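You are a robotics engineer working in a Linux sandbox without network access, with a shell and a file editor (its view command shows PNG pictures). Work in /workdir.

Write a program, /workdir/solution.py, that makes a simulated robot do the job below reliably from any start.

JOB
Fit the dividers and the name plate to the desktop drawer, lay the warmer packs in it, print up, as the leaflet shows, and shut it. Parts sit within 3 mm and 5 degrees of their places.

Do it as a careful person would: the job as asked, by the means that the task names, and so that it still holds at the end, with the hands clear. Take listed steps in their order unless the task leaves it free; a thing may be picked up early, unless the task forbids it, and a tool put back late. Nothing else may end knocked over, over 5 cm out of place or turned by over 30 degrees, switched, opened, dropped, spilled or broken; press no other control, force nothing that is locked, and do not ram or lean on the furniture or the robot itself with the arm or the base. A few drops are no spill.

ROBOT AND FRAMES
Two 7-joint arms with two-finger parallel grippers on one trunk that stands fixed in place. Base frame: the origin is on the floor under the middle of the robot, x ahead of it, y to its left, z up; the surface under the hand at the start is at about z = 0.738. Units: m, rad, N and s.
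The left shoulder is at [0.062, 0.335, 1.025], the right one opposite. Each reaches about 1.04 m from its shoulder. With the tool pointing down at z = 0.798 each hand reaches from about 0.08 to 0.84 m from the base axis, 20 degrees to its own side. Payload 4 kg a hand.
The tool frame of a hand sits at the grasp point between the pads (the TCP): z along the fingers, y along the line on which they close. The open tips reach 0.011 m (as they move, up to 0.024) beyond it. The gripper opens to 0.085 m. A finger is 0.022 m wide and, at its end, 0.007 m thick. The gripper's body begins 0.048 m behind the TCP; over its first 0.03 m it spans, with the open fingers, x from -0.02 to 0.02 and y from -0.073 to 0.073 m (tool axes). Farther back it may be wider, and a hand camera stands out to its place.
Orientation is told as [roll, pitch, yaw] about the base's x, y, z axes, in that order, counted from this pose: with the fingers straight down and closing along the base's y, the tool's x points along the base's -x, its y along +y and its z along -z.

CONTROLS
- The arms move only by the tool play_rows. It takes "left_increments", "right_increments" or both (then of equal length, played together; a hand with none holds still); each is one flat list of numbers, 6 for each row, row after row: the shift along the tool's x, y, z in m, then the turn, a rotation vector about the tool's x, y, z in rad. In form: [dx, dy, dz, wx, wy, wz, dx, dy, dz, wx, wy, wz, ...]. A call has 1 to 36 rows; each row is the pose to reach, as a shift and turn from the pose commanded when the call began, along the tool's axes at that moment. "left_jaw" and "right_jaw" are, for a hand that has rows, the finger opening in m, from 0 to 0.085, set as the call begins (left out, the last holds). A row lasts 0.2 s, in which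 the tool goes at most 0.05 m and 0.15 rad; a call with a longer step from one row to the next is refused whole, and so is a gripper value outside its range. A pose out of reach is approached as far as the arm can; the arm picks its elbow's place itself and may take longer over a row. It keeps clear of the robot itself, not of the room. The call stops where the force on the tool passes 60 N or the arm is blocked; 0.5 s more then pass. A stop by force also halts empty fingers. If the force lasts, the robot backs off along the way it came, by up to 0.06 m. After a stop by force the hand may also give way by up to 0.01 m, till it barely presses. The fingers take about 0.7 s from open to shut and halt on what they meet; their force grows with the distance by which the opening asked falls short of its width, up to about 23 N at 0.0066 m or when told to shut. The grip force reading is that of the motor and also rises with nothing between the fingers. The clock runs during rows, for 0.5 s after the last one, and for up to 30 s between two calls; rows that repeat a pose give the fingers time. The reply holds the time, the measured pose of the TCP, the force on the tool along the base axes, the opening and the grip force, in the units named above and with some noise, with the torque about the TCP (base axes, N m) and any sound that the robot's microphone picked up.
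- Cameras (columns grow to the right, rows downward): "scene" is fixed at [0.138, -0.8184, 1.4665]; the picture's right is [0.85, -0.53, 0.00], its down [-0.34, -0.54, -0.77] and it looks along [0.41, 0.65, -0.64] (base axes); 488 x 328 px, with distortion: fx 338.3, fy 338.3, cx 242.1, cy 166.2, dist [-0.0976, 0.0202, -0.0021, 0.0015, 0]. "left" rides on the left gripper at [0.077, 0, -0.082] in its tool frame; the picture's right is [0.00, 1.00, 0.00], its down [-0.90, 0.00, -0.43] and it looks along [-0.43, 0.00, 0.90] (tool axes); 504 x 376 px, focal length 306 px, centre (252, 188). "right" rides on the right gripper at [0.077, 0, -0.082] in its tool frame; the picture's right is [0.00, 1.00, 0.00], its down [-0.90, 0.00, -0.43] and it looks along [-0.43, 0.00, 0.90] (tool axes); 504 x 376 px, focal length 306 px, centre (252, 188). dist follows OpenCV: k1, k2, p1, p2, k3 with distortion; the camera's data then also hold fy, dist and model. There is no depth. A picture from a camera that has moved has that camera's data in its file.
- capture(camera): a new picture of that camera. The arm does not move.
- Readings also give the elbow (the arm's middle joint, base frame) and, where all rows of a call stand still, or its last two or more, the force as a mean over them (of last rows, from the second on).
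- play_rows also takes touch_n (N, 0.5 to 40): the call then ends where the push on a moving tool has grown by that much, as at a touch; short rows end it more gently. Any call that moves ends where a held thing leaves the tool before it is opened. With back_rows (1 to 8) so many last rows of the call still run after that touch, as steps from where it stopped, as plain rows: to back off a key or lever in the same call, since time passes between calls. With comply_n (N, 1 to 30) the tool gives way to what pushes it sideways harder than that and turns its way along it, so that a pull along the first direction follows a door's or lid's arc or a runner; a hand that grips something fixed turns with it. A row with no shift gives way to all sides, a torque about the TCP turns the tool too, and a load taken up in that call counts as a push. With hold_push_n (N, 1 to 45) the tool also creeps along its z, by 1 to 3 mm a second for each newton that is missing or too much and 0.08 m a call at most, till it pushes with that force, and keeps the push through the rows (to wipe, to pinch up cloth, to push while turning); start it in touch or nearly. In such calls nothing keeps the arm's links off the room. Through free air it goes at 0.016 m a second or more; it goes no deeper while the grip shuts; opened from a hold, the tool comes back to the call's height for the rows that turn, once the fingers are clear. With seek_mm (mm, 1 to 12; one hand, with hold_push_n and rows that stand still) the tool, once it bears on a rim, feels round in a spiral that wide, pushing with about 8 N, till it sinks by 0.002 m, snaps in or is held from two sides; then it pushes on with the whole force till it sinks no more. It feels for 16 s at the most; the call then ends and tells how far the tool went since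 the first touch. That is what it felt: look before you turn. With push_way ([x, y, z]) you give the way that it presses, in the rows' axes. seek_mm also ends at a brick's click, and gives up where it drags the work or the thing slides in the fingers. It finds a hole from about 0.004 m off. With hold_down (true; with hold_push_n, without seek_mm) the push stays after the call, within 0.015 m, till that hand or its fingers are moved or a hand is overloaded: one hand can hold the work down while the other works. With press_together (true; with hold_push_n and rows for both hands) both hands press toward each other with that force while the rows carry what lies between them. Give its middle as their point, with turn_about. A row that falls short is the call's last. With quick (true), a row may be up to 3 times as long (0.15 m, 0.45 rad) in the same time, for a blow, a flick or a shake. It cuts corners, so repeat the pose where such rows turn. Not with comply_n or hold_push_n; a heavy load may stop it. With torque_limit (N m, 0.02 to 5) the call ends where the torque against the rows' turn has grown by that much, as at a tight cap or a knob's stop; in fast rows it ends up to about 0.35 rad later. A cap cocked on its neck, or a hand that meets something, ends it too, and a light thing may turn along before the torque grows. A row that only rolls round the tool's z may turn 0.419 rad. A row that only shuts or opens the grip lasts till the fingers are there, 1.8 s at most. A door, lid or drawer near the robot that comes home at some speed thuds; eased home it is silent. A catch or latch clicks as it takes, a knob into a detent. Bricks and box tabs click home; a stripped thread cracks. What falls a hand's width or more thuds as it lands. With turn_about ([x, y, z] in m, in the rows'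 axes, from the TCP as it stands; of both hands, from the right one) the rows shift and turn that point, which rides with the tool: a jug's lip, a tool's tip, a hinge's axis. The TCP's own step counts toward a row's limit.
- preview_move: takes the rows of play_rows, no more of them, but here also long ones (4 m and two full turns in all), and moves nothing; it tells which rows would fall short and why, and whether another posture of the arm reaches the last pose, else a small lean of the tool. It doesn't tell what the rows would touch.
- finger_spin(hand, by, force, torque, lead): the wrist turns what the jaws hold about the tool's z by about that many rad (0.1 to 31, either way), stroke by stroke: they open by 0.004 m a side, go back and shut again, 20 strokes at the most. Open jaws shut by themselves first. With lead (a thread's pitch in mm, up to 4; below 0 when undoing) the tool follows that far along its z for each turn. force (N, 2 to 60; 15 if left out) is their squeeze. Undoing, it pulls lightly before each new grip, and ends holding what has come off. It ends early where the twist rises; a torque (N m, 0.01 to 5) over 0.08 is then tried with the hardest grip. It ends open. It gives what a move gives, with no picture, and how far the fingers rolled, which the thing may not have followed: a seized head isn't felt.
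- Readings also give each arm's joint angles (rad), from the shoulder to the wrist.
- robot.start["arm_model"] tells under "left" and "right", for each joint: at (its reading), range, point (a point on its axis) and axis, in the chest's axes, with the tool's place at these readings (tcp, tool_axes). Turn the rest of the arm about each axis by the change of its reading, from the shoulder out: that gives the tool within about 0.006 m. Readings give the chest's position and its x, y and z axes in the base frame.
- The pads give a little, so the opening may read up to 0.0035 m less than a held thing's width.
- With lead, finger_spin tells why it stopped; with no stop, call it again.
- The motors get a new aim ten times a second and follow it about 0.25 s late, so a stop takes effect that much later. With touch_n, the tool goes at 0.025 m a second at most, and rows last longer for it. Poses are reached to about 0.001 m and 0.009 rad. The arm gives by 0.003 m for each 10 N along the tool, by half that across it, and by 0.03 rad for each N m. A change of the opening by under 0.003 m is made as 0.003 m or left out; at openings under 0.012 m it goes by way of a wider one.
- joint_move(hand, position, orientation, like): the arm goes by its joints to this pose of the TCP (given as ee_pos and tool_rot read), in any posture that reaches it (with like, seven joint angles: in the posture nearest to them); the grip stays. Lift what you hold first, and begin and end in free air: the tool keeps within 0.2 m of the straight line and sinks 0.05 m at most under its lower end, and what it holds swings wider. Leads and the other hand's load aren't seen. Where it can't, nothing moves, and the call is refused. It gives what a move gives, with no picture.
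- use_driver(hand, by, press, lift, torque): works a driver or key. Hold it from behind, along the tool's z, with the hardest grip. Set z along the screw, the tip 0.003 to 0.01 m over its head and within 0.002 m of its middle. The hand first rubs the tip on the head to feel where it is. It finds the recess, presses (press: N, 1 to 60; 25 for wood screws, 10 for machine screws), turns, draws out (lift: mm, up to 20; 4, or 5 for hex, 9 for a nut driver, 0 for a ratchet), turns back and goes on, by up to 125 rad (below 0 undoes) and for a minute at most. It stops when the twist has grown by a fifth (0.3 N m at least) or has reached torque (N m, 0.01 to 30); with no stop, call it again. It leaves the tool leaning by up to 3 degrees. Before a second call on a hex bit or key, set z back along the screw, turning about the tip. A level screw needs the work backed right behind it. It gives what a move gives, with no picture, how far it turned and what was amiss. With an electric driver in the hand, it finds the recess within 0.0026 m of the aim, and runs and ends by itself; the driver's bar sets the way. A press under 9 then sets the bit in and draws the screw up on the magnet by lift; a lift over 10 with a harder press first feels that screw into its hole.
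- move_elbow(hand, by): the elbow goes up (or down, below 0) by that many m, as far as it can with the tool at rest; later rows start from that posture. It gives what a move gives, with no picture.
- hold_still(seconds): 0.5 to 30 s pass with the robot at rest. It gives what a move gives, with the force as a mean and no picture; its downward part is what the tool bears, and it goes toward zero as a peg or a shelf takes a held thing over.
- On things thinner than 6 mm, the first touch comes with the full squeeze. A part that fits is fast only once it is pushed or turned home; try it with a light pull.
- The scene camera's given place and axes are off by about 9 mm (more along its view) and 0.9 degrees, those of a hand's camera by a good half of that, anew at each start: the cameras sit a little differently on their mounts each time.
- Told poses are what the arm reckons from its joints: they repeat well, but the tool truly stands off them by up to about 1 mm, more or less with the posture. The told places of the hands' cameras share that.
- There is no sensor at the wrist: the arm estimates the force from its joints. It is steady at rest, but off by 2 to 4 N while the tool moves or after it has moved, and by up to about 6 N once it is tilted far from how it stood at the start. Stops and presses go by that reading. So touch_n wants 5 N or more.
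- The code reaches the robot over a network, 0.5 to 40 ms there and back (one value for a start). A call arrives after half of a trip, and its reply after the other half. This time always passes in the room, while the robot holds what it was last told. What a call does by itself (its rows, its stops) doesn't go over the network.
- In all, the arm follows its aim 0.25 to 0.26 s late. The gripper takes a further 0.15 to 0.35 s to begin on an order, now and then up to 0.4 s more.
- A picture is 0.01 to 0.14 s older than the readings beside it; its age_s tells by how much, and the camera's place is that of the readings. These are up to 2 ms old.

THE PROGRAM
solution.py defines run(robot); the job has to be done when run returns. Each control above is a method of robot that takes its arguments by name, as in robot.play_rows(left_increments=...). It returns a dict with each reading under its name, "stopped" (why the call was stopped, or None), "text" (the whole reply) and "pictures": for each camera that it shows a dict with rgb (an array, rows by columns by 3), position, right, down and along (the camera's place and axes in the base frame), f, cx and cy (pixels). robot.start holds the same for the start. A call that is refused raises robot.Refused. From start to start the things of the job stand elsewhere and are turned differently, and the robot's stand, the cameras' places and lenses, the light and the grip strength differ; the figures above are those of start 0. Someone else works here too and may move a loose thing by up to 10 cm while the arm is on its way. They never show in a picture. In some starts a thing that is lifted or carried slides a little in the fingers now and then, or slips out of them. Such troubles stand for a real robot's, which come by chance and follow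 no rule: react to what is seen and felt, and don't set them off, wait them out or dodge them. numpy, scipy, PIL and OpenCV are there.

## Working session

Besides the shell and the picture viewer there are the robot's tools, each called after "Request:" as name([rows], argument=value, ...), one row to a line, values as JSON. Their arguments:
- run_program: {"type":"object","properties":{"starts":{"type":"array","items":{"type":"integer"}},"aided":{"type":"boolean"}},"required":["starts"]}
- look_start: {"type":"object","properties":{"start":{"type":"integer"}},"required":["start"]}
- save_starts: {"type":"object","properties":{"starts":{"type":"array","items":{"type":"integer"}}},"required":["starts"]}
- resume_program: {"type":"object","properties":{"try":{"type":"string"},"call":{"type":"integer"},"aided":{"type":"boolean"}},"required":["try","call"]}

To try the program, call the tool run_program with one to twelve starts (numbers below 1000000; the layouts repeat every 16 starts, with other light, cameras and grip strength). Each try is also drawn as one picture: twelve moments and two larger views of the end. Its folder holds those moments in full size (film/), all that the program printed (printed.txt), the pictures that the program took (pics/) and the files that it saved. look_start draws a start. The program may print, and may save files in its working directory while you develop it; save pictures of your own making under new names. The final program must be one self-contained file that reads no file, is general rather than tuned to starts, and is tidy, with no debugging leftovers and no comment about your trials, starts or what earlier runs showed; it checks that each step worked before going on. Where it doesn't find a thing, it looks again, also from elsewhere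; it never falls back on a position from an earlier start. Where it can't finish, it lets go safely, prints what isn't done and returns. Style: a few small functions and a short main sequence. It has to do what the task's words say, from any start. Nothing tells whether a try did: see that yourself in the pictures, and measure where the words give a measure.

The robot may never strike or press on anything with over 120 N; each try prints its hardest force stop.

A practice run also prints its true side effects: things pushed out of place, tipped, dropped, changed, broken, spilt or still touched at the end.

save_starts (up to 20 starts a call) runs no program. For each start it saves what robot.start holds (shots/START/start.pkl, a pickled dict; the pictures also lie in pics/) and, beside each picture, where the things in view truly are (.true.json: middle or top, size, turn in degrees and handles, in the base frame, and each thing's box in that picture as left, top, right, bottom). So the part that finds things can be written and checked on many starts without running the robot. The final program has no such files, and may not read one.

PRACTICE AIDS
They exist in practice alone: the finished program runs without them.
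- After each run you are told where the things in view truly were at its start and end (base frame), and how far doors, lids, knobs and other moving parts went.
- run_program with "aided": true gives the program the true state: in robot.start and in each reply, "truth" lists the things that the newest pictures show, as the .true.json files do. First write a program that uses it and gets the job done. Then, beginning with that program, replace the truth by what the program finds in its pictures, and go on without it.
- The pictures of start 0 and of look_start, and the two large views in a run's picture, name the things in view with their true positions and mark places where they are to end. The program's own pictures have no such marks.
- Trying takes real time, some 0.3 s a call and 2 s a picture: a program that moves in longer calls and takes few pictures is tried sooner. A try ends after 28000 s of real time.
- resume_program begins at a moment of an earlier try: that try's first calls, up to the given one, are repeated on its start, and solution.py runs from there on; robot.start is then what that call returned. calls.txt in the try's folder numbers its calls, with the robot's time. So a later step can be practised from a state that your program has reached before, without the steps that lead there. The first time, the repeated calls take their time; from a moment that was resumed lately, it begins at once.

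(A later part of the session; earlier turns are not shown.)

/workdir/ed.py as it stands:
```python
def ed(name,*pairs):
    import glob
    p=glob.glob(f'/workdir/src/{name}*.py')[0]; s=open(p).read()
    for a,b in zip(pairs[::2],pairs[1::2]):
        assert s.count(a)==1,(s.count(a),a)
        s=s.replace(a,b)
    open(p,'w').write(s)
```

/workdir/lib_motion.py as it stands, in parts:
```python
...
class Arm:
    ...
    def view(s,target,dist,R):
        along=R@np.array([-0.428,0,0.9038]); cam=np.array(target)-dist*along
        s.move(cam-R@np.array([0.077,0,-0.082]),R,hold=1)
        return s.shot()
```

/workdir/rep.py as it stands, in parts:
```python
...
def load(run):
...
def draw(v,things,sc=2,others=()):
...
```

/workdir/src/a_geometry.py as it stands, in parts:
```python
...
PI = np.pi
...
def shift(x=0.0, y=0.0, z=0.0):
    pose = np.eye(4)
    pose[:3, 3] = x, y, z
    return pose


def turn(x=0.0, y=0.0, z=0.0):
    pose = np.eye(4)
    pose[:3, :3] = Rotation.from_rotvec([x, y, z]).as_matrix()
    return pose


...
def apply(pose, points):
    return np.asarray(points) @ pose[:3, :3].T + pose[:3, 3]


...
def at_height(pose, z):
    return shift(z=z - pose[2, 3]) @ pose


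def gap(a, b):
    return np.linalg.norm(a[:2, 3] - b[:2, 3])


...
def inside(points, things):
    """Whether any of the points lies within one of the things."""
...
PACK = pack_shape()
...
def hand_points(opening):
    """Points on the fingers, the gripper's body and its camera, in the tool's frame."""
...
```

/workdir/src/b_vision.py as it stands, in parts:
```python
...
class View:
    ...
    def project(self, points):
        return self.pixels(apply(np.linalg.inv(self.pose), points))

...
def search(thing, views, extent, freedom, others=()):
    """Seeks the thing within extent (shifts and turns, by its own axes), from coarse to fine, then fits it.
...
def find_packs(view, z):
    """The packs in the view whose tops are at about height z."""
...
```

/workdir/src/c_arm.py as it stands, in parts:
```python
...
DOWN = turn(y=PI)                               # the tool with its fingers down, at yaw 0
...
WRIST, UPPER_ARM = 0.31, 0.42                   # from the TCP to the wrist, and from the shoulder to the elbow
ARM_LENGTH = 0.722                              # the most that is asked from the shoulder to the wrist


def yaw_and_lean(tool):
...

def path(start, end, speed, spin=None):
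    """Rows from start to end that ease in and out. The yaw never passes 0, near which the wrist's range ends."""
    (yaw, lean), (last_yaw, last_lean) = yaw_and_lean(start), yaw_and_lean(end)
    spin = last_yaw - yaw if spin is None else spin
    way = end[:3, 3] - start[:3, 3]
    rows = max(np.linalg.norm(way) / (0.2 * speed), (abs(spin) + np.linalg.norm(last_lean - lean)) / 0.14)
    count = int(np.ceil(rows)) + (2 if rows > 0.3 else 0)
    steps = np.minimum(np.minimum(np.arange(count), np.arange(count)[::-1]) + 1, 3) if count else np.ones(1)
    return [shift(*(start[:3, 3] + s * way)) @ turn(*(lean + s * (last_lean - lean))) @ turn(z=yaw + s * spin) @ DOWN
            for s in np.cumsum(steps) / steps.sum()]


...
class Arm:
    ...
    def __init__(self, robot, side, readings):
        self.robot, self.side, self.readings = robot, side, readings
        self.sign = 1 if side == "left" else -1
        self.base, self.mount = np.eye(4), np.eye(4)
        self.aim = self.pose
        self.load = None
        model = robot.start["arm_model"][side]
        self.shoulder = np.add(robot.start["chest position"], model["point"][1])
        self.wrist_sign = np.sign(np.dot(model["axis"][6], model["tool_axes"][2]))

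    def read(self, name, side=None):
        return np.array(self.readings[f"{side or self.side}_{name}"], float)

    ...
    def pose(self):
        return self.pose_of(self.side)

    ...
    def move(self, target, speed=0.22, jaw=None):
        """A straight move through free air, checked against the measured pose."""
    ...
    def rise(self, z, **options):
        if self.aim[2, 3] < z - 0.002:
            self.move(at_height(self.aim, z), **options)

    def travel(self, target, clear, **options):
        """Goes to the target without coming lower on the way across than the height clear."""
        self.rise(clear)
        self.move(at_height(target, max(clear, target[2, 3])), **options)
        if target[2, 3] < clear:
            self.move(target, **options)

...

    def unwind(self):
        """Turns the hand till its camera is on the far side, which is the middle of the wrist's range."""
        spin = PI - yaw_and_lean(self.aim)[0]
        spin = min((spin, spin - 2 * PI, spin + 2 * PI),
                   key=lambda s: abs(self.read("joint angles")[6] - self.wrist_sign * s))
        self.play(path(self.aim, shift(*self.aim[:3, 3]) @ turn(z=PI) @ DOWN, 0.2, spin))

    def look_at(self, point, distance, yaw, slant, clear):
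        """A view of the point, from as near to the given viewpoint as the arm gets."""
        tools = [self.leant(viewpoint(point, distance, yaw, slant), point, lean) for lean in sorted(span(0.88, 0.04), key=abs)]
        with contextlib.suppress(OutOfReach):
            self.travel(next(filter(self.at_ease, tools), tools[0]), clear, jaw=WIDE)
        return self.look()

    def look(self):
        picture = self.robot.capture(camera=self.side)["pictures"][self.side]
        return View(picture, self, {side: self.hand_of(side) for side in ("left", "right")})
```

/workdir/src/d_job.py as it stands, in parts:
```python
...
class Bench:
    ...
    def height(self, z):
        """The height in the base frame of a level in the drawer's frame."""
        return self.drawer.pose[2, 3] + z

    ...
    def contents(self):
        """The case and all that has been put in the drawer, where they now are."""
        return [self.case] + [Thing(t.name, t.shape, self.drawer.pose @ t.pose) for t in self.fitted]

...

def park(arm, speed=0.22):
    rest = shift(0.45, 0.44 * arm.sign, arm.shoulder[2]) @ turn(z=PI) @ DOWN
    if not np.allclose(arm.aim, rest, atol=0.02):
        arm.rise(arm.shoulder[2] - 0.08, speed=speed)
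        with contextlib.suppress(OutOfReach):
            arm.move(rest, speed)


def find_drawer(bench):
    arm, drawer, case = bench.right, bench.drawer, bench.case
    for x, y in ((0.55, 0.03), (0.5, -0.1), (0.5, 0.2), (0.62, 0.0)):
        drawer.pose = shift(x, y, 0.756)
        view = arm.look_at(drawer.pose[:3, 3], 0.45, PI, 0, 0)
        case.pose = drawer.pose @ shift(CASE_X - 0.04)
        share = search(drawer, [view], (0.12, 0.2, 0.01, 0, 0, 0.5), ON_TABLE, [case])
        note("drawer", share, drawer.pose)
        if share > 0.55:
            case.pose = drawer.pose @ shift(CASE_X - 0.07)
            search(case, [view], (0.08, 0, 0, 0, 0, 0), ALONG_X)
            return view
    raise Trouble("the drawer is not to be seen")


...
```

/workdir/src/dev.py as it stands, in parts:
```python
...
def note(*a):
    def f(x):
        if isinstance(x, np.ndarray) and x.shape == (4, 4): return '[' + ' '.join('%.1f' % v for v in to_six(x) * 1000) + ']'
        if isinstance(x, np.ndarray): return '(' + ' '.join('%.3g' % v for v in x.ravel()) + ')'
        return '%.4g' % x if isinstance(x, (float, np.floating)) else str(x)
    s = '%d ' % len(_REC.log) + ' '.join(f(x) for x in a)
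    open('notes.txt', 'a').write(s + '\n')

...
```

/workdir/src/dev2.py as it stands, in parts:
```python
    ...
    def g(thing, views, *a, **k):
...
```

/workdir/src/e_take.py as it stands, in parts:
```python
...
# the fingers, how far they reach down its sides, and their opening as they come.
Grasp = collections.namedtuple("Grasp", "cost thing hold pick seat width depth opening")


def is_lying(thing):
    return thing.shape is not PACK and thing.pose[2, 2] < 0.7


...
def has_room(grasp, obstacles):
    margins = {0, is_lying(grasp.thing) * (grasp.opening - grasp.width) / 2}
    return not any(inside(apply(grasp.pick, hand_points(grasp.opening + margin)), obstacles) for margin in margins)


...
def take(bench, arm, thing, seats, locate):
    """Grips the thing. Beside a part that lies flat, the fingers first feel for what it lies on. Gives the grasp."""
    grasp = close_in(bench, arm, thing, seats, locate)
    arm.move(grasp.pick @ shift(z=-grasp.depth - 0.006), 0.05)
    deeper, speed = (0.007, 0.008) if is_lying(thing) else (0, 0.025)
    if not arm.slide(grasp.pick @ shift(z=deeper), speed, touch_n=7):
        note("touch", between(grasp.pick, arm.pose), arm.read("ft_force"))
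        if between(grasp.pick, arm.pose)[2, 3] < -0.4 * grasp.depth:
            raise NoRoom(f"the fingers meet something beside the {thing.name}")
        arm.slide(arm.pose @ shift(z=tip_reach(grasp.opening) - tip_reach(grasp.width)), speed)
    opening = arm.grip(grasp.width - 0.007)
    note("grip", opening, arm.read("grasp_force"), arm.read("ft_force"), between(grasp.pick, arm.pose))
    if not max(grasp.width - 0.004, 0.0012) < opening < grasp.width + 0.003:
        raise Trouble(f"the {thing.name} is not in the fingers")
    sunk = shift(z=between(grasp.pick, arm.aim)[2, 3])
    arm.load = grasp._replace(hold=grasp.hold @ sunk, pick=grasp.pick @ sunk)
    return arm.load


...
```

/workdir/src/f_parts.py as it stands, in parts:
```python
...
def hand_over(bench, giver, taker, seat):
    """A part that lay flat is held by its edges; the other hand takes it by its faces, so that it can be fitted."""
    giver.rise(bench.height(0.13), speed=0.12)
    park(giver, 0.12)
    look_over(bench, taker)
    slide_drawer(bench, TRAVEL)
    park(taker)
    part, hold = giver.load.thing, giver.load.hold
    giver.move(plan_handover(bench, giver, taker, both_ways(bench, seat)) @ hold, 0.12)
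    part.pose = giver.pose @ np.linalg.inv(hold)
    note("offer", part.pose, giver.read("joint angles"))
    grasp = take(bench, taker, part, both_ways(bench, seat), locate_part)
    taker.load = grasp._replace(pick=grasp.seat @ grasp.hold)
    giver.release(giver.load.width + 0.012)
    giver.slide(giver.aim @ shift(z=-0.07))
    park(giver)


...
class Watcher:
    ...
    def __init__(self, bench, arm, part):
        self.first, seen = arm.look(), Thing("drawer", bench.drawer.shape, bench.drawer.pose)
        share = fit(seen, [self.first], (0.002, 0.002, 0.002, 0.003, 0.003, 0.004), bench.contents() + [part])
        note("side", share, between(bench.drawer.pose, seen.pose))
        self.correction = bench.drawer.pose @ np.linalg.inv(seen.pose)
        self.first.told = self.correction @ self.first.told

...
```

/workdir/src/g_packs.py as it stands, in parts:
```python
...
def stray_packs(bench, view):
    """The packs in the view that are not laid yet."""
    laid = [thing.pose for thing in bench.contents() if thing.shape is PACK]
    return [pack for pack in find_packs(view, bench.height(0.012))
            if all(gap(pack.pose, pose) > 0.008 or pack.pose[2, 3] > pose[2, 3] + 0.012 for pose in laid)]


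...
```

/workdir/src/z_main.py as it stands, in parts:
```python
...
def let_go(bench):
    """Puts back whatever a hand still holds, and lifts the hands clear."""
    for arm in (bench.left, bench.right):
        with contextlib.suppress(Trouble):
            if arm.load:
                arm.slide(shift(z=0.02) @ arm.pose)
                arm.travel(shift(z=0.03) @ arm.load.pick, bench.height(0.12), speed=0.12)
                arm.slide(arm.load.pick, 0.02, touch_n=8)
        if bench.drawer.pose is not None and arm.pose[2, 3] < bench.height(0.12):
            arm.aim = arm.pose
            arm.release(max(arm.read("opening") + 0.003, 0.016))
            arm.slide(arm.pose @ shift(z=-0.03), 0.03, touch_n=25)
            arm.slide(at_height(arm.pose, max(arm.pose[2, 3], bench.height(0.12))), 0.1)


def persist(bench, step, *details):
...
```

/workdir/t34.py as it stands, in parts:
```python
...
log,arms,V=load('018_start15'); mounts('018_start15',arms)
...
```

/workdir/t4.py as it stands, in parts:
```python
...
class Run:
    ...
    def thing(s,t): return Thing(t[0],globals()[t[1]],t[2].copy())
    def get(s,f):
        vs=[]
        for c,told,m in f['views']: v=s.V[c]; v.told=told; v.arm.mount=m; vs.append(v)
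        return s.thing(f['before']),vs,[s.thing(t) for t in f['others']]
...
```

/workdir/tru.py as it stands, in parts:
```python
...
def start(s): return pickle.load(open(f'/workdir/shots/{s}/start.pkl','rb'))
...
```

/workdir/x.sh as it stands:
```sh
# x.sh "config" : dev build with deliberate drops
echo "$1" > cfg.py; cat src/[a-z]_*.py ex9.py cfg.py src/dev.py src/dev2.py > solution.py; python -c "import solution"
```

```bash
cd /workdir && cat > t73.py <<'E'
from t31 import *
import sys
ims=[]
for a in sys.argv[1:]:
    r,ks=a.split(':'); R=Run(r)
    for k in ks.split(','):
        k=min(R.V,key=lambda c:abs(c-int(k))); v=R.V[k]; ims.append(draw(v,[],1)); print(r,k,v.stack.split('>')[-6:-2],[(t['name'][:5],t['centre'],t['yaw'],t['tilt']) for t in v.truth or [] if t.get('tilt',0)>3])
while len(ims)%3: ims.append(ims[0]*0)
cv2.imwrite('my/d1.png',np.vstack([np.hstack(ims[i:i+3]) for i in range(0,len(ims),3)]))
E
python t73.py 036_start47:267 036_start49:520 036_start50:250 036_start48:364,391,762; awk '$1>=355 && $1<=445' runs/036_start48/notes.txt | cut -c1-100 | grep -v "measure\|opening" | uniq -f1 | head -30
```

```text
036_start47 266 ['lay_pack', 'look_over', 'view_drawer', 'look_at'] [('foot ', [0.622, -0.188, 0.782], -105.0, 113)]
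036_start49 520 ['lay_pack', 'seek_pack', 'view_drawer', 'look_at'] [('hand ', [0.435, -0.264, 0.751], 85.0, 180)]
036_start50 249 ['lay_pack', 'look_over', 'view_drawer', 'look_at'] [('foot ', [0.589, 0.055, 0.776], -86.0, 180)]
036_start48 364 ['lay_pack', 'seek_pack', 'view_drawer', 'look_at'] [('foot ', [0.523, -0.317, 0.772], 78.0, 121)]
036_start48 391 ['lay_pack', 'seek_pack', 'view_drawer', 'look_at'] [('foot ', [0.523, -0.317, 0.772], 78.0, 121)]
036_start48 762 ['find_fallen', 'study_part', 'look_round', 'look_at'] [('name ', [0.514, -0.08, 0.791], 113.0, 83), ('foot ', [0.524, -0.317, 0.772], 78.0, 121)]
355 open 0.0584 (0.2 -0.9 -1.1)
361 LAID foot warmer pack 1 [0.7 0.3 -0.0 0.0 0.0 -5.5]
363 packs foot warmer pack 0 3
365 packs foot warmer pack 0 4
367 packs foot warmer pack 0 3
370 packs foot warmer pack 0 1
372 packs foot warmer pack 0 2
374 packs foot warmer pack 0 0
374 RETRY lay_pack no foot warmer pack is to be seen
376 packs foot warmer pack 0 3
378 packs foot warmer pack 0 4
380 packs foot warmer pack 0 3
382 packs foot warmer pack 0 1
384 packs foot warmer pack 0 2
386 packs foot warmer pack 0 0
386 RETRY lay_pack no foot warmer pack is to be seen
388 packs foot warmer pack 0 3
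390 packs foot warmer pack 0 4
392 packs foot warmer pack 0 3
394 packs foot warmer pack 1 2
394 RETRY lay_pack the fingers cannot get at the foot warmer pack
398 packs foot warmer pack 0 2
400 packs foot warmer pack 0 3
402 packs foot warmer pack 0 4
404 packs foot warmer pack 0 3
406 packs foot warmer pack 0 1
408 packs foot warmer pack 0 3
410 packs foot warmer pack 0 0
410 RETRY lay_pack no foot warmer pack is to be seen
414 packs foot warmer pack 0 2
```

View /workdir/my/d1.png

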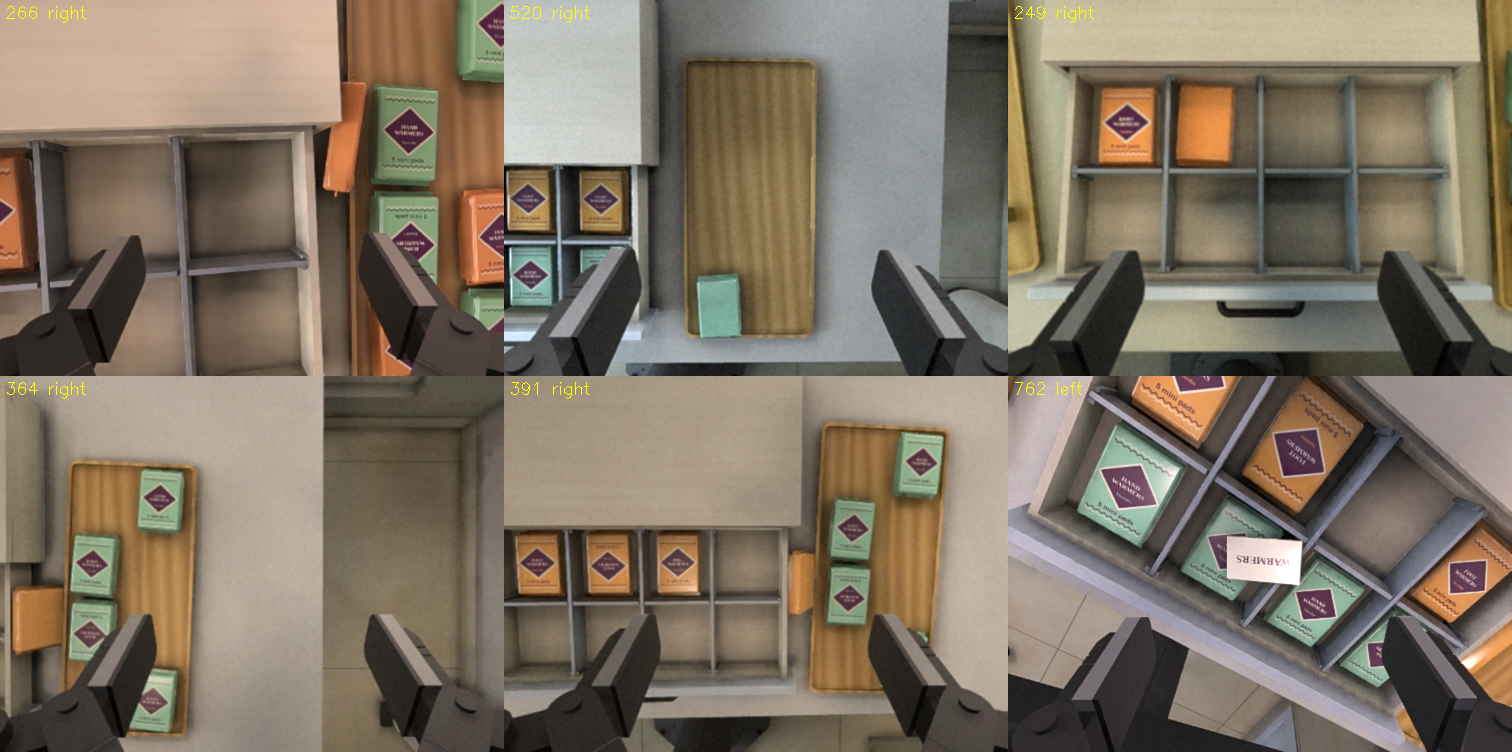

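```bash
cd /workdir && cat > t74.py <<'E'
import pickle,os,re,numpy as np,sys
from multiprocessing import Pool
def one(r):
    try: L=pickle.load(open(f'runs/{r}/log.pkl','rb'))
    except Exception: return r,0,[]
    out=[]; g=None; n=0
    for i,(nm,kw,rp,st) in enumerate(L):
        if nm!='play_rows': continue
        side='left' if 'left_increments' in kw else 'right'
        if re.search(r'take\w*>grip',st): g=(np.array(rp[side+'_ee_pos']),rp['time'],rp[side+'_opening']); n+=1
        if 'left the tool' in rp['text'] and g and side+'_jaw' not in kw:
            d=np.array(rp[side+'_ee_pos'])-g[0]; out.append('#%d %s up%.0f side%.0f t%.1f'%(n,'pack' if g[2]>.05 else 'plate' if g[2]<.0034 else 'div',d[2]*1e3,np.hypot(*d[:2])*1e3,rp['time']-g[1]))
    return r,n,out
if __name__=='__main__':
    X=Pool(2).map(one,[r for r in sorted(os.listdir('runs')) if r[:3]>=(sys.argv[1:] or ['018'])[0]])
    S={}
    for r,n,o in X:
        if n: S.setdefault(int(r.split('start')[1]),[]).append((r[:3],n,o))
    for s in sorted(S): print(s,' | '.join(f'{a}:{n} '+'; '.join(o) for a,n,o in S[s]))
E
python t74.py
```

```text
0 020:7  | 027:6 #1 div up26 side0 t1.6
1 020:4  | 028:5 
2 020:4  | 033:11 
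3 020:4  | 033:5 
4 018:13 #13 plate up93 side1 t2.7 | 027:5 #2 div up25 side0 t1.5
5 020:1  | 033:3 
6 020:6  | 028:5 
7 020:4 
8 020:4 
9 018:6 #6 pack up80 side395 t6.6 | 028:5 #1 div up60 side0 t3.1
10 018:7 
11 018:9 #9 pack up84 side0 t2.8 | 028:5 #2 div up80 side1 t3.3
12 018:13  | 033:11 
13 018:10  | 028:5 
14 018:4 #4 div up26 side0 t1.8 | 028:5 
15 018:13 
16 019:14 #12 pack up81 side1 t3.2
17 019:13 
18 019:6 #6 pack up25 side0 t1.7
19 019:14 #3 div up25 side1 t1.4
20 019:15 #10 pack up80 side1 t2.8
21 019:13 
22 019:13 
23 019:13 #13 plate up101 side413 t7.3
24 019:15 #6 pack up25 side1 t1.6 | 031:2  | 032:2 
25 019:16 
26 019:13 
27 019:11 
32 021:14 
33 021:14 
34 021:15 #7 pack up76 side0 t2.6
35 021:14  | 022:13 
36 021:14 
37 021:14 
38 021:14 
39 021:2 #2 div up89 side1 t3.0
40 022:3 #3 div up90 side143 t5.0 | 024:1  | 025:3 #2 div up86 side1 t7.2 | 026:1  | 029:1  | 030:6 #3 div up86 side0 t7.3
42 022:13 
44 034:16  | 035:13 
45 034:17  | 035:14 #10 pack up24 side1 t1.3
46 034:13 
47 036:14 #3 div up25 side0 t1.5; #10 pack up25 side0 t1.4
48 036:27 #7 pack up26 side0 t1.4; #14 pack up25 side1 t1.6; #18 pack up25 side1 t1.5
49 036:16 
50 036:13 
```

```bash
cd /workdir && python - <<'E'
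from t4 import *
L=pickle.load(open('runs/036_start47/log.pkl','rb'))
print(L[0][2]['arm_model']['right']['range'])
for k in list(range(210,222,3))+list(range(226,290)):
    n,kw,r,st=L[k]
    if n=='play_rows' and ('look_round' in st or k>274 or k<222 or 'look_over' in st): print(k,st.split('>')[-5:-2],r['right_ee_pos'],r['right_tool_rot'],r['right_joint angles'],[l[:200] for l in r['text'].split('\n') if 'reach' in l])
E
awk '$1>=275 && $1<=290' runs/036_start47/notes.txt
```

```text
[[-3.05433, 3.05433], [-2.19911, 2.19911], [-3.05433, 3.05433], [0.03491, 2.53073], [-3.05433, 3.05433], [-2.04204, 2.04204], [-3.05433, 3.05433]]
210 ['close_in', '_travel2', 'travel'] [0.6632, -0.2654, 0.8652] [0.0, 0.501, 2.937] [-0.035, 0.674, -0.363, 1.73, 1.007, 0.496, -1.25] []
213 ['close_in', '_travel2', 'travel'] [0.6813, -0.2702, 0.806] [0.002, 0.501, 2.945] [0.021, 0.792, -0.257, 1.71, 1.145, 0.386, -1.384] []
216 ['lay_pack', 'carry_pack', 'take'] [0.693, -0.2714, 0.7836] [0.002, 0.501, 2.944] [0.042, 0.846, -0.216, 1.677, 1.173, 0.354, -1.412] []
219 ['carry_pack', '_travel2', 'rise'] [0.6925, -0.272, 0.8644] [0.002, 0.501, 2.944] [-0.087, 0.733, -0.426, 1.63, 0.997, 0.548, -1.173] []
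229 ['look_at', '_travel2', 'travel'] [0.6291, -0.0023, 0.901] [0.002, 0.794, -1.759] [-0.37, 1.225, -1.318, 1.456, 0.75, 0.663, 0.627] []
231 ['look_at', '_travel2', 'travel'] [0.6392, 0.0524, 0.9237] [-0.002, 0.412, -1.756] [0.042, 1.098, -1.152, 1.011, 0.754, 1.141, 0.508] []
233 ['look_at', '_travel2', 'travel'] [0.6298, 0.0977, 0.9244] [0.11, 0.139, -1.744] [0.387, 1.101, -0.96, 0.702, 0.859, 1.412, 0.442] []
240 ['_travel2', 'travel', 'rise'] [0.6427, 0.0693, 0.8712] [-0.002, -0.003, -1.812] [0.496, 1.281, -0.897, 0.323, 0.852, 1.656, 0.583] []
241 ['_travel2', 'travel', 'rise'] [0.6434, 0.0706, 0.873] [-0.002, -0.005, -1.812] [0.508, 1.286, -0.894, 0.29, 0.852, 1.672, 0.595] []
242 ['look_at', '_travel2', 'travel'] [0.5221, 0.0597, 0.9831] [-0.001, 0.543, 2.901] [0.634, 0.67, -0.562, 1.363, 0.942, 1.208, -1.676] []
262 ['look_at', '_travel2', 'travel'] [0.591, -0.0931, 0.9032] [0.145, 0.421, 2.913] [1.18, 1.618, 2.218, 1.517, 1.593, -1.784, -3.061] ['right hand out of reach, approached as far as the arm can: row 2 (row 2: joint 7 at its end (1 is at the shoulder); short by 0.012 m and 0.017 rad)']
263 ['look_at', '_travel2', 'travel'] [0.5887, -0.0898, 0.9037] [0.143, 0.417, 2.911] [1.185, 1.616, 2.217, 1.515, 1.597, -1.785, -3.067] ['right hand out of reach, approached as far as the arm can: row 1 (row 1: joint 7 at its end (1 is at the shoulder); short by 0.009 m and 0.017 rad)']
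264 ['look_at', '_travel2', 'travel'] [0.5873, -0.0872, 0.9047] [0.142, 0.428, 2.92] [1.196, 1.618, 2.22, 1.525, 1.595, -1.78, -3.061] ['right hand out of reach, approached as far as the arm can: row 1 (row 1: joint 7 at its end (1 is at the shoulder); short by 0.009 m and 0.017 rad)']
265 ['look_at', '_travel2', 'travel'] [0.5859, -0.0843, 0.9059] [0.141, 0.426, 2.92] [1.201, 1.616, 2.22, 1.522, 1.599, -1.782, -3.067] ['right hand out of reach, approached as far as the arm can: row 1 (row 1: joint 7 at its end (1 is at the shoulder); short by 0.009 m and 0.017 rad)']
269 ['look_at', '_travel2', 'travel'] [0.3707, -0.1772, 0.9075] [0.084, 0.691, 2.955] [1.726, 1.684, 2.416, 2.45, 1.873, -1.552, -2.585] []
271 ['look_at', '_travel2', 'travel'] [0.4204, -0.1912, 0.9235] [0.045, 0.344, 2.918] [1.405, 1.389, 2.215, 2.154, 1.93, -1.677, -2.496] []
273 ['look_at', '_travel2', 'travel'] [0.4675, -0.2098, 0.9221] [-0.002, 0.021, 2.899] [1.105, 1.197, 1.902, 1.817, 2.011, -1.759, -2.564] []
275 ['close_in', '_travel2', 'travel'] [0.3953, -0.1919, 0.866] [-0.002, 0.503, 2.929] [1.574, 1.466, 2.119, 2.445, 1.733, -1.454, -2.41] []
276 ['close_in', '_travel2', 'travel'] [0.3959, -0.1929, 0.8399] [-0.002, 0.499, 2.929] [1.567, 1.513, 2.044, 2.477, 1.646, -1.44, -2.4] []
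278 ['close_in', '_travel2', 'travel'] [0.4145, -0.1964, 0.8062] [-0.002, 0.499, 2.92] [1.513, 1.606, 1.941, 2.464, 1.503, -1.459, -2.409] []
280 ['lay_pack', 'carry_pack', 'take'] [0.4171, -0.1973, 0.8015] [-0.004, 0.499, 2.92] [1.506, 1.614, 1.923, 2.463, 1.482, -1.456, -2.407] []
281 ['lay_pack', 'carry_pack', 'take'] [0.4268, -0.2001, 0.7837] [0.004, 0.501, 2.929] [1.482, 1.663, 1.871, 2.45, 1.408, -1.461, -2.405] []
282 ['lay_pack', 'carry_pack', 'take'] [0.4269, -0.1989, 0.7838] [0.004, 0.501, 2.929] [1.485, 1.663, 1.871, 2.449, 1.408, -1.459, -2.409] []
283 ['w', 'lay_pack', 'carry_pack'] [0.4263, -0.1988, 0.8089] [0.004, 0.501, 2.929] [1.482, 1.599, 1.936, 2.438, 1.496, -1.457, -2.396] []
284 ['_travel2', 'travel', 'rise'] [0.427, -0.199, 0.8641] [0.004, 0.501, 2.929] [1.485, 1.47, 2.068, 2.384, 1.674, -1.456, -2.398] []
285 ['carry_pack', '_travel2', 'travel'] [0.5302, -0.0354, 0.863] [0.004, 0.501, 2.922] [1.487, 1.587, 1.997, 1.787, 1.609, -1.491, -3.054] ['right hand out of reach, approached as far as the arm can: row 8 (row 8: joint 7 at its end (1 is at the shoulder); short by 0.009 m and 0.0 rad)']
286 ['carry_pack', '_travel2', 'travel'] [0.5306, -0.034, 0.8631] [0.004, 0.501, 2.922] [1.485, 1.585, 1.995, 1.784, 1.611, -1.489, -3.058] ['right hand out of reach, approached as far as the arm can: row 1 (row 1: joint 7 at its end (1 is at the shoulder); short by 0.009 m and 0.0 rad)']
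287 ['carry_pack', '_travel2', 'travel'] [0.5308, -0.0337, 0.8637] [0.004, 0.501, 2.922] [1.487, 1.585, 1.997, 1.78, 1.613, -1.489, -3.061] ['right hand out of reach, approached as far as the arm can: row 1 (row 1: joint 7 at its end (1 is at the shoulder); short by 0.009 m and 0.0 rad)']
288 ['carry_pack', '_travel2', 'travel'] [0.5361, -0.0275, 0.8633] [-0.003, 0.503, 2.933] [1.468, 1.614, 2.03, 1.766, 1.573, -1.529, -3.06] ['right hand out of reach, approached as far as the arm can: row 2 (row 2: joint 7 at its end (1 is at the shoulder); short by 0.022 m and 0.017 rad)']
289 ['persist', 'let_go', 'let_go'] [0.5358, -0.0282, 0.8837] [-0.003, 0.503, 2.933] [1.464, 1.573, 2.047, 1.749, 1.611, -1.539, -3.054] []
275 studied 1 [-88.5 -274.8 -1.7 1.3 -5.2 24.7]
278 pack share 1
278 located foot warmer pack [-0.1 -0.3 1.4 -1.2 5.2 -0.5] (-0.11 -0.49 -0) 0.07
280 pack share 1
280 located foot warmer pack [-0.2 -0.2 0.1 0.0 0.0 0.9] (-0.11 -0.49 -0) 0.07
283 grip 0.056 (29.5) (0.2 -2.9 1) [0.2 -0.3 0.2 -2.7 1.0 -2.4]
289 RETRY lay_pack the right hand does not get to [0.658 0.167 0.864]
```

```bash
cd /workdir && cat > t75.py <<'E'
import pickle,os,re,numpy as np,sys
from multiprocessing import Pool
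np.set_printoptions(suppress=True,linewidth=200,precision=2)
def one(r):
    try: L=pickle.load(open(f'runs/{r}/log.pkl','rb'))
    except Exception: return []
    return [(r,i,s,'park>move' in st,rp[s+'_joint angles'],st) for i,(nm,kw,rp,st) in enumerate(L) if nm=='play_rows' for s in ('left','right') if s+'_increments' in kw]
if __name__=='__main__':
    X=sum(Pool(2).map(one,[r for r in sorted(os.listdir('runs')) if r[:3]>=sys.argv[1]]),[])
    for s in('left','right'):
        F={}
        for x in X:
            if x[2]==s and x[3]: F.setdefault(x[0],x[4])
        for n,J in (('first',list(F.values())),('park',[x[4] for x in X if x[2]==s and x[3]]),('all',[x[4] for x in X if x[2]==s and x[1]>4])):
            print(s,n,len(J),*np.percentile(J,[0,50,100],axis=0))
        print({x[0]:(x[1],x[5].split('>')[-6:-4]) for x in X[::-1] if x[2]==s and x[4][5]<0})
E
python t75.py 021
```

```text
left first 35 [-0.78  0.25 -0.68  1.62 -0.2   1.25  0.07] [-0.15  0.26  0.17  1.64 -0.04  1.26  0.32] [0.29 0.33 0.75 1.65 0.21 1.28 0.5 ]
left park 121 [-2.72 -0.59 -2.06  1.6  -0.59  1.25 -0.36] [-0.23  0.27  0.07  1.63 -0.02  1.26  0.3 ] [0.56 0.64 1.2  1.66 0.64 1.47 0.93]
left all 4959 [-3.06 -1.72 -2.63  0.11 -1.53 -0.48 -2.42] [ 0.16  0.74 -0.22  1.51  0.21  1.02 -0.23] [2.12 1.28 1.93 2.35 1.72 2.06 2.83]
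{'036_start49': (16, ['view_drawer', 'look_at']), '036_start48': (827, ['look_round', 'look_at']), '036_start47': (16, ['view_drawer', 'look_at']), '033_start3': (104, ['w', 'fit_part']), '028_start1': (24, ['calibrate_on_drawer', 'view_drawer'])}
right first 40 [-0.99  0.25 -1.04  0.06 -0.09  1.25 -0.1 ] [-0.67  0.31 -0.53  1.62  0.17  1.27  0.11] [-0.    0.92  0.35  1.64  0.38  1.83  1.6 ]
right park 187 [-2.78 -0.38 -2.17  0.06 -0.87  1.25 -0.29] [-0.56  0.29 -0.38  1.62  0.1   1.27  0.18] [0.62 0.92 1.88 1.67 0.56 1.83 1.6 ]
right all 4738 [-2.78 -0.9  -2.88  0.28 -1.85 -1.92 -3.07] [ 0.55  0.83  0.2   1.56 -0.07  1.03 -0.28] [2.03 2.04 2.65 2.48 2.31 2.03 2.9 ]
{'036_start47': (256, ['lay_pack', 'carry_pack'])}
```

```bash
cd /workdir && python - <<'E'
from ed import ed
import re,glob
s=open('src/c_arm.py').read()
a=s.index('    def unwind(self):'); b=s.index('    def look_at(')
s=s[:a]+'''    def unwind(self):
        """Goes to rest by the joints, so that each of them ends near the middle of its range."""
        with contextlib.suppress(self.robot.Refused):
            self.readings.update(self.robot.joint_move(
                hand=self.side, position=self.rest[:3, 3].tolist(), orientation=[0, 0, PI], like=EASY_JOINTS))
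            self.aim = self.pose

    def park(self, speed=0.22):
        if not np.allclose(self.aim, self.rest, atol=0.02):
            with contextlib.suppress(OutOfReach):
                self.rise(self.rest[2, 3] - 0.08, speed=speed)
                self.move(self.rest, speed)
            if abs(self.read("joint angles") - EASY_JOINTS).max() > 1.3 and self.aim[2, 3] > self.rest[2, 3] - 0.12:
                self.unwind()

'''+s[b:]
open('src/c_arm.py','w').write(s)
ed('c_','''        model = robot.start["arm_model"][side]
        self.shoulder = np.add(robot.start["chest position"], model["point"][1])
        self.wrist_sign = np.sign(np.dot(model["axis"][6], model["tool_axes"][2]))
''','''        self.shoulder = np.add(robot.start["chest position"], robot.start["arm_model"][side]["point"][1])
        self.rest = shift(0.45, 0.44 * self.sign, self.shoulder[2]) @ turn(z=PI) @ DOWN
''','def path(start, end, speed, spin=None):','def path(start, end, speed):','''    spin = last_yaw - yaw if spin is None else spin
    way = end[:3, 3] - start[:3, 3]
''','''    way, spin = end[:3, 3] - start[:3, 3], last_yaw - yaw
''','''from the shoulder to the wrist
''','''from the shoulder to the wrist
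EASY_JOINTS = [0, 0.3, 0, 1.6, 0, 1.25, 0]      # elbow up, fingers down, nothing twisted
''','''        self.rise(clear)
        self.move(at_height(target, max(clear, target[2, 3])), **options)
''','''        above = at_height(target, max(clear, target[2, 3]))
        self.rise(clear)
        try:
            self.move(above, **options)
        except OutOfReach:
            self.park(0.12)
            self.move(above, **options)
''')
s=open('src/d_job.py').read()
a=s.index('def park('); b=s.index('def find_drawer'); open('src/d_job.py','w').write(s[:a]+s[b:])
for p in glob.glob('src/[d-z]_*.py'):
    s=open(p).read(); s=s.replace('park(giver, 0.12)','giver.park(0.12)'); s=re.sub(r'(?<![.\w])park\((.*)\)\n',r'\1.park()\n',s); open(p,'w').write(s)
ed('e_','''    margins = {0, is_lying(grasp.thing) * (grasp.opening - grasp.width) / 2}
    return not any(inside(apply(grasp.pick, hand_points(grasp.opening + margin)), obstacles) for margin in margins)
''','''    """Beside a part that lies flat, the fingers need some leeway, and must not shut on anything under it."""
    def is_free(opening, deeper=0.0):
        return not inside(apply(grasp.pick @ shift(z=deeper), hand_points(opening)), obstacles)

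    if not is_lying(grasp.thing):
        return is_free(grasp.opening)
    return (is_free(grasp.opening) and is_free(1.5 * grasp.opening - 0.5 * grasp.width)
            and (not is_free(grasp.opening, FEEL) or is_free(grasp.width, FEEL)))
''','''width depth opening")
''','''width depth opening")
FEEL = 0.009                                    # how far below the top of a flat part the fingers feel for a floor
''','(0.007, 0.008) if is_lying','(FEEL, 0.008) if is_lying')
ed('g_','''    laid = [thing.pose for thing in bench.contents() if thing.shape is PACK]
    return [pack for pack in find_packs(view, bench.height(0.012))
            if all(gap(pack.pose, pose) > 0.008 or pack.pose[2, 3] > pose[2, 3] + 0.012 for pose in laid)]
''','''    def is_laid(pack):
        return any(np.linalg.norm(view.project(pack.pose[:3, 3]) - view.project(laid.pose[:3, 3])) < 20
                   for laid in bench.contents() if laid.name == pack.name)

    return [pack for pack in find_packs(view, bench.height(0.012)) if not is_laid(pack)]
''')
ed('f_','bench.contents() + [part])\n        note("side"','bench.contents() + [part], (6, 4, 2.5, 1.5))\n        note("side"')
ed('z_','''bench.height(0.12))), 0.1)
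''','''bench.height(0.12))), 0.1)
        arm.park()
''')
E
grep -n "park" src/*.py | cut -c1-120; cat >> ex9.py <<'E'
_SKIP = ()
_persist1 = persist
def persist(bench, step, *d):
    if _STEP[0] not in _SKIP: return _persist1(bench, step, *d)
E
sh x.sh "_TILT=0.15; _ONLY={16}; _RISE=1; _SKIP=range(7,16); _SEED=0"
```

```text
src/c_arm.py:137:            self.park(0.12)
src/c_arm.py:163:    def park(self, speed=0.22):
src/d_job.py:116:    bench.other(arm).park()
src/d_job.py:134:    arm.park()
src/f_parts.py:41:    bench.right.park()
src/f_parts.py:121:    giver.park(0.12)
src/f_parts.py:124:    taker.park()
src/f_parts.py:133:    giver.park()
src/f_parts.py:220:        bench.right.park()
src/f_parts.py:264:        bench.other(arm).park()
src/z_main.py:6:    bench.left.park()
src/z_main.py:8:    bench.right.park()
src/z_main.py:16:    bench.left.park()
src/z_main.py:33:        arm.park()
src/z_main.py:64:            bench.other(arm).park()
```

Request:
run_program(starts=[51,52,53,54], aided=true)

```text
start 51: the program ran to its end; ended at 629 s after 317 calls; force stops 0; side effects: none; picture: runs/037_start51/film.png
truly, at the start (base frame, m): long divider middle [0.566, 0.344, 0.772], turned -5.0 degrees; short divider middle [0.49, 0.387, 0.772], turned -5.0 degrees; short divider middle [0.493, 0.421, 0.772], turned -5.0 degrees; short divider middle [0.497, 0.456, 0.772], turned -5.0 degrees; name plate middle [0.645, 0.427, 0.774], turned -95.0 degrees; foot warmer pack middle [0.447, -0.261, 0.766], turned -82.0 degrees; foot warmer pack middle [0.546, -0.341, 0.766], turned -83.0 degrees; foot warmer pack middle [0.638, -0.333, 0.766], turned 98.0 degrees; foot warmer pack middle [0.722, -0.238, 0.766], turned -81.0 degrees;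 hand warmer pack middle [0.443, -0.336, 0.766], turned -83.0 degrees; hand warmer pack middle [0.539, -0.253, 0.766], turned 93.0 degrees; hand warmer pack middle [0.63, -0.246, 0.766], turned -88.0 degrees; hand warmer pack middle [0.73, -0.326, 0.766], turned -87.0 degrees; desktop drawer middle [0.487, 0.042, 0.777], slid to 0.191 (shut 0.0, open 0.2); warmer tray middle [0.588, -0.293, 0.755], turned -85.0 degrees; desktop drawer unit middle [0.719, 0.056, 0.786], turned -86.0 degrees
truly, at the end (base frame, m): long divider middle [0.514, 0.044, 0.783], turned -86.0 degrees; short divider middle [0.508, 0.134, 0.783], turned 4.0 degrees; short divider middle [0.514, 0.044, 0.783], turned 3.0 degrees; short divider middle [0.52, -0.046, 0.783], turned 4.0 degrees; name plate middle [0.647, 0.429, 0.786], turned 174.0 degrees; foot warmer pack middle [0.447, -0.261, 0.766], turned -82.0 degrees; foot warmer pack middle [0.546, -0.341, 0.766], turned -83.0 degrees; foot warmer pack middle [0.638, -0.333, 0.766], turned 98.0 degrees; foot warmer pack middle [0.722, -0.238, 0.766], turned -81.0 degrees; hand warmer pack middle [0.443, -0.336, 0.766], turned -83.0 degrees; hand warmer pack middle [0.539, -0.253, 0.766], turned 93.0 degrees; hand warmer pack middle [0.63, -0.246, 0.766], turned -88.0 degrees; hand warmer pack middle [0.73, -0.326, 0.766], turned -87.0 degrees; divider tray middle [0.572, 0.404, 0.759], turned -96.0 degrees; warmer tray middle [0.588, -0.293, 0.755], turned -85.0 degrees
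truly, parts that move: desktop drawer slides from 0 (shut) to 200 (open) mm: 191 at the start, 191 to 200 on the way, 200 at the end
Stopped: the name plate is not to be seen. Not done: fit the name plate, shut the drawer.

start 52: the program ran to its end; ended at 766 s after 390 calls; force stops 0; side effects: none; picture: runs/037_start52/film.png
truly, at the start (base frame, m): long divider middle [0.541, 0.336, 0.756], turned 17.0 degrees; short divider middle [0.454, 0.347, 0.756], turned 17.0 degrees; short divider middle [0.444, 0.38, 0.756], turned 17.0 degrees; short divider middle [0.434, 0.414, 0.756], turned 17.0 degrees; name plate middle [0.583, 0.442, 0.758], turned -73.0 degrees; foot warmer pack middle [0.508, -0.24, 0.75], turned -71.0 degrees; foot warmer pack middle [0.62, -0.299, 0.75], turned -72.0 degrees; foot warmer pack middle [0.709, -0.274, 0.75], turned 109.0 degrees; foot warmer pack middle [0.773, -0.165, 0.75], turned -70.0 degrees; hand warmer pack middle [0.532, -0.324, 0.75], turned -78.0 degrees; hand warmer pack middle [0.596, -0.215, 0.75], turned 104.0 degrees; hand warmer pack middle [0.685, -0.19, 0.75], turned -77.0 degrees; hand warmer pack middle [0.797, -0.249, 0.75], turned -76.0 degrees; desktop drawer middle [0.498, 0.06, 0.761], slid to 0.1878 (shut 0.0, open 0.2); desktop drawer unit middle [0.719, 0.117, 0.77], turned -76.0 degrees; warmer tray middle [0.653, -0.245, 0.739], turned -74.0 degrees
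truly, at the end (base frame, m): long divider middle [0.514, 0.06, 0.783], turned -81.0 degrees; short divider middle [0.499, 0.148, 0.774], turned 5.0 degrees; short divider middle [0.514, 0.06, 0.783], turned 8.0 degrees; short divider middle [0.53, -0.028, 0.794], turned 8.0 degrees; name plate middle [0.507, 0.031, 0.752], turned -3.0 degrees; foot warmer pack middle [0.508, -0.24, 0.75], turned -71.0 degrees; foot warmer pack middle [0.62, -0.299, 0.75], turned -72.0 degrees; foot warmer pack middle [0.709, -0.274, 0.75], turned 109.0 degrees; foot warmer pack middle [0.773, -0.165, 0.75], turned -70.0 degrees; hand warmer pack middle [0.532, -0.324, 0.75], turned -78.0 degrees; hand warmer pack middle [0.596, -0.215, 0.75], turned 104.0 degrees; hand warmer pack middle [0.685, -0.19, 0.75], turned -77.0 degrees; hand warmer pack middle [0.797, -0.249, 0.75], turned -76.0 degrees; desktop drawer middle [0.486, 0.057, 0.761], slid to 0.2 (shut 0.0, open 0.2); warmer tray middle [0.653, -0.245, 0.739], turned -74.0 degrees; desktop drawer unit middle [0.719, 0.117, 0.77], turned -76.0 degrees
truly, parts that move: desktop drawer slides from 0 (shut) to 200 (open) mm: 187.8 at the start, 187.8 to 200 on the way, 200 at the end
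Stopped: the left hand meets something. Not done: fit the name plate, shut the drawer.

start 53: the program ran to its end; ended at 761 s after 383 calls; force stops 0; side effects: none; picture: runs/037_start53/film.png
truly, at the start (base frame, m): long divider middle [0.538, 0.266, 0.761], turned -3.0 degrees; short divider middle [0.461, 0.306, 0.761], turned -3.0 degrees; short divider middle [0.463, 0.341, 0.761], turned -3.0 degrees; short divider middle [0.465, 0.376, 0.761], turned -3.0 degrees; name plate middle [0.614, 0.352, 0.763], turned -93.0 degrees; foot warmer pack middle [0.453, -0.324, 0.755], turned -84.0 degrees; foot warmer pack middle [0.55, -0.407, 0.755], turned -85.0 degrees; foot warmer pack middle [0.642, -0.401, 0.755], turned 96.0 degrees; foot warmer pack middle [0.729, -0.308, 0.755], turned -83.0 degrees; hand warmer pack middle [0.458, -0.412, 0.755], turned -91.0 degrees; hand warmer pack middle [0.545, -0.319, 0.755], turned 91.0 degrees; hand warmer pack middle [0.637, -0.313, 0.755], turned -90.0 degrees; hand warmer pack middle [0.734, -0.396, 0.755], turned -89.0 degrees; warmer tray middle [0.593, -0.36, 0.744], turned -87.0 degrees; desktop drawer middle [0.488, -0.041, 0.767], slid to 0.2 (shut 0.0, open 0.2); divider tray middle [0.542, 0.326, 0.748], turned -93.0 degrees
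truly, at the end (base frame, m): long divider middle [0.524, -0.039, 0.772], turned -87.0 degrees; short divider middle [0.518, 0.051, 0.772], turned 3.0 degrees; short divider middle [0.524, -0.039, 0.772], turned 4.0 degrees; short divider middle [0.529, -0.129, 0.772], turned 3.0 degrees; name plate middle [0.415, -0.165, 0.783], turned 93.0 degrees; foot warmer pack middle [0.453, -0.324, 0.755], turned -84.0 degrees; foot warmer pack middle [0.55, -0.407, 0.755], turned -85.0 degrees; foot warmer pack middle [0.642, -0.401, 0.755], turned 96.0 degrees; foot warmer pack middle [0.729, -0.308, 0.755], turned -83.0 degrees; hand warmer pack middle [0.458, -0.412, 0.755], turned -91.0 degrees; hand warmer pack middle [0.545, -0.319, 0.755], turned 91.0 degrees; hand warmer pack middle [0.637, -0.313, 0.755], turned -90.0 degrees; hand warmer pack middle [0.734, -0.396, 0.755], turned -89.0 degrees; desktop drawer middle [0.488, -0.041, 0.767], slid to 0.2 (shut 0.0, open 0.2); warmer tray middle [0.593, -0.36, 0.744], turned -87.0 degrees; desktop drawer unit middle [0.729, -0.027, 0.775], turned -87.0 degrees
truly, parts that move: desktop drawer slides from 0 (shut) to 200 (open) mm: 200 at the start, 194.1 to 200 on the way, 200 at the end
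Stopped: the fingers cannot get at the name plate. Not done: fit the name plate, shut the drawer.

start 54: the program ran to its end; ended at 695 s after 359 calls; force stops 0; side effects: none; picture: runs/037_start54/film.png
truly, at the start (base frame, m): long divider middle [0.61, 0.303, 0.769], turned -6.0 degrees; short divider middle [0.534, 0.346, 0.769], turned -6.0 degrees; short divider middle [0.538, 0.381, 0.769], turned -6.0 degrees; short divider middle [0.542, 0.416, 0.769], turned -6.0 degrees; name plate middle [0.689, 0.385, 0.771], turned -96.0 degrees; foot warmer pack middle [0.432, -0.318, 0.763], turned -85.0 degrees; foot warmer pack middle [0.527, -0.402, 0.763], turned -86.0 degrees; foot warmer pack middle [0.619, -0.399, 0.763], turned 95.0 degrees; foot warmer pack middle [0.708, -0.308, 0.763], turned -84.0 degrees; hand warmer pack middle [0.435, -0.406, 0.763], turned -92.0 degrees; hand warmer pack middle [0.524, -0.314, 0.763], turned 90.0 degrees; hand warmer pack middle [0.616, -0.311, 0.763], turned -91.0 degrees; hand warmer pack middle [0.711, -0.396, 0.763], turned -90.0 degrees; desktop drawer middle [0.508, -0.003, 0.775], slid to 0.1807 (shut 0.0, open 0.2); divider tray middle [0.616, 0.363, 0.756], turned -96.0 degrees; warmer tray middle [0.571, -0.357, 0.752], turned -88.0 degrees
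truly, at the end (base frame, m): long divider middle [0.724, -0.004, 0.78], turned 89.0 degrees; short divider middle [0.726, 0.085, 0.78], turned -1.0 degrees; short divider middle [0.724, -0.005, 0.78], turned -1.0 degrees; short divider middle [0.724, -0.095, 0.78], turned -1.0 degrees; name plate middle [0.607, -0.123, 0.791], turned 89.0 degrees; foot warmer pack middle [0.432, -0.318, 0.763], turned -85.0 degrees; foot warmer pack middle [0.527, -0.402, 0.763], turned -86.0 degrees; foot warmer pack middle [0.619, -0.399, 0.763], turned 95.0 degrees; foot warmer pack middle [0.708, -0.308, 0.763], turned -84.0 degrees; hand warmer pack middle [0.435, -0.406, 0.763], turned -92.0 degrees; hand warmer pack middle [0.524, -0.314, 0.763], turned 90.0 degrees; hand warmer pack middle [0.616, -0.311, 0.763], turned -91.0 degrees; hand warmer pack middle [0.711, -0.396, 0.763], turned -90.0 degrees; warmer tray middle [0.571, -0.357, 0.752], turned -88.0 degrees; divider tray middle [0.616, 0.362, 0.756], turned -96.0 degrees
truly, parts that move: desktop drawer slides from 0 (shut) to 200 (open) mm: 180.7 at the start, -0 to 200 on the way, 0 at the end
```

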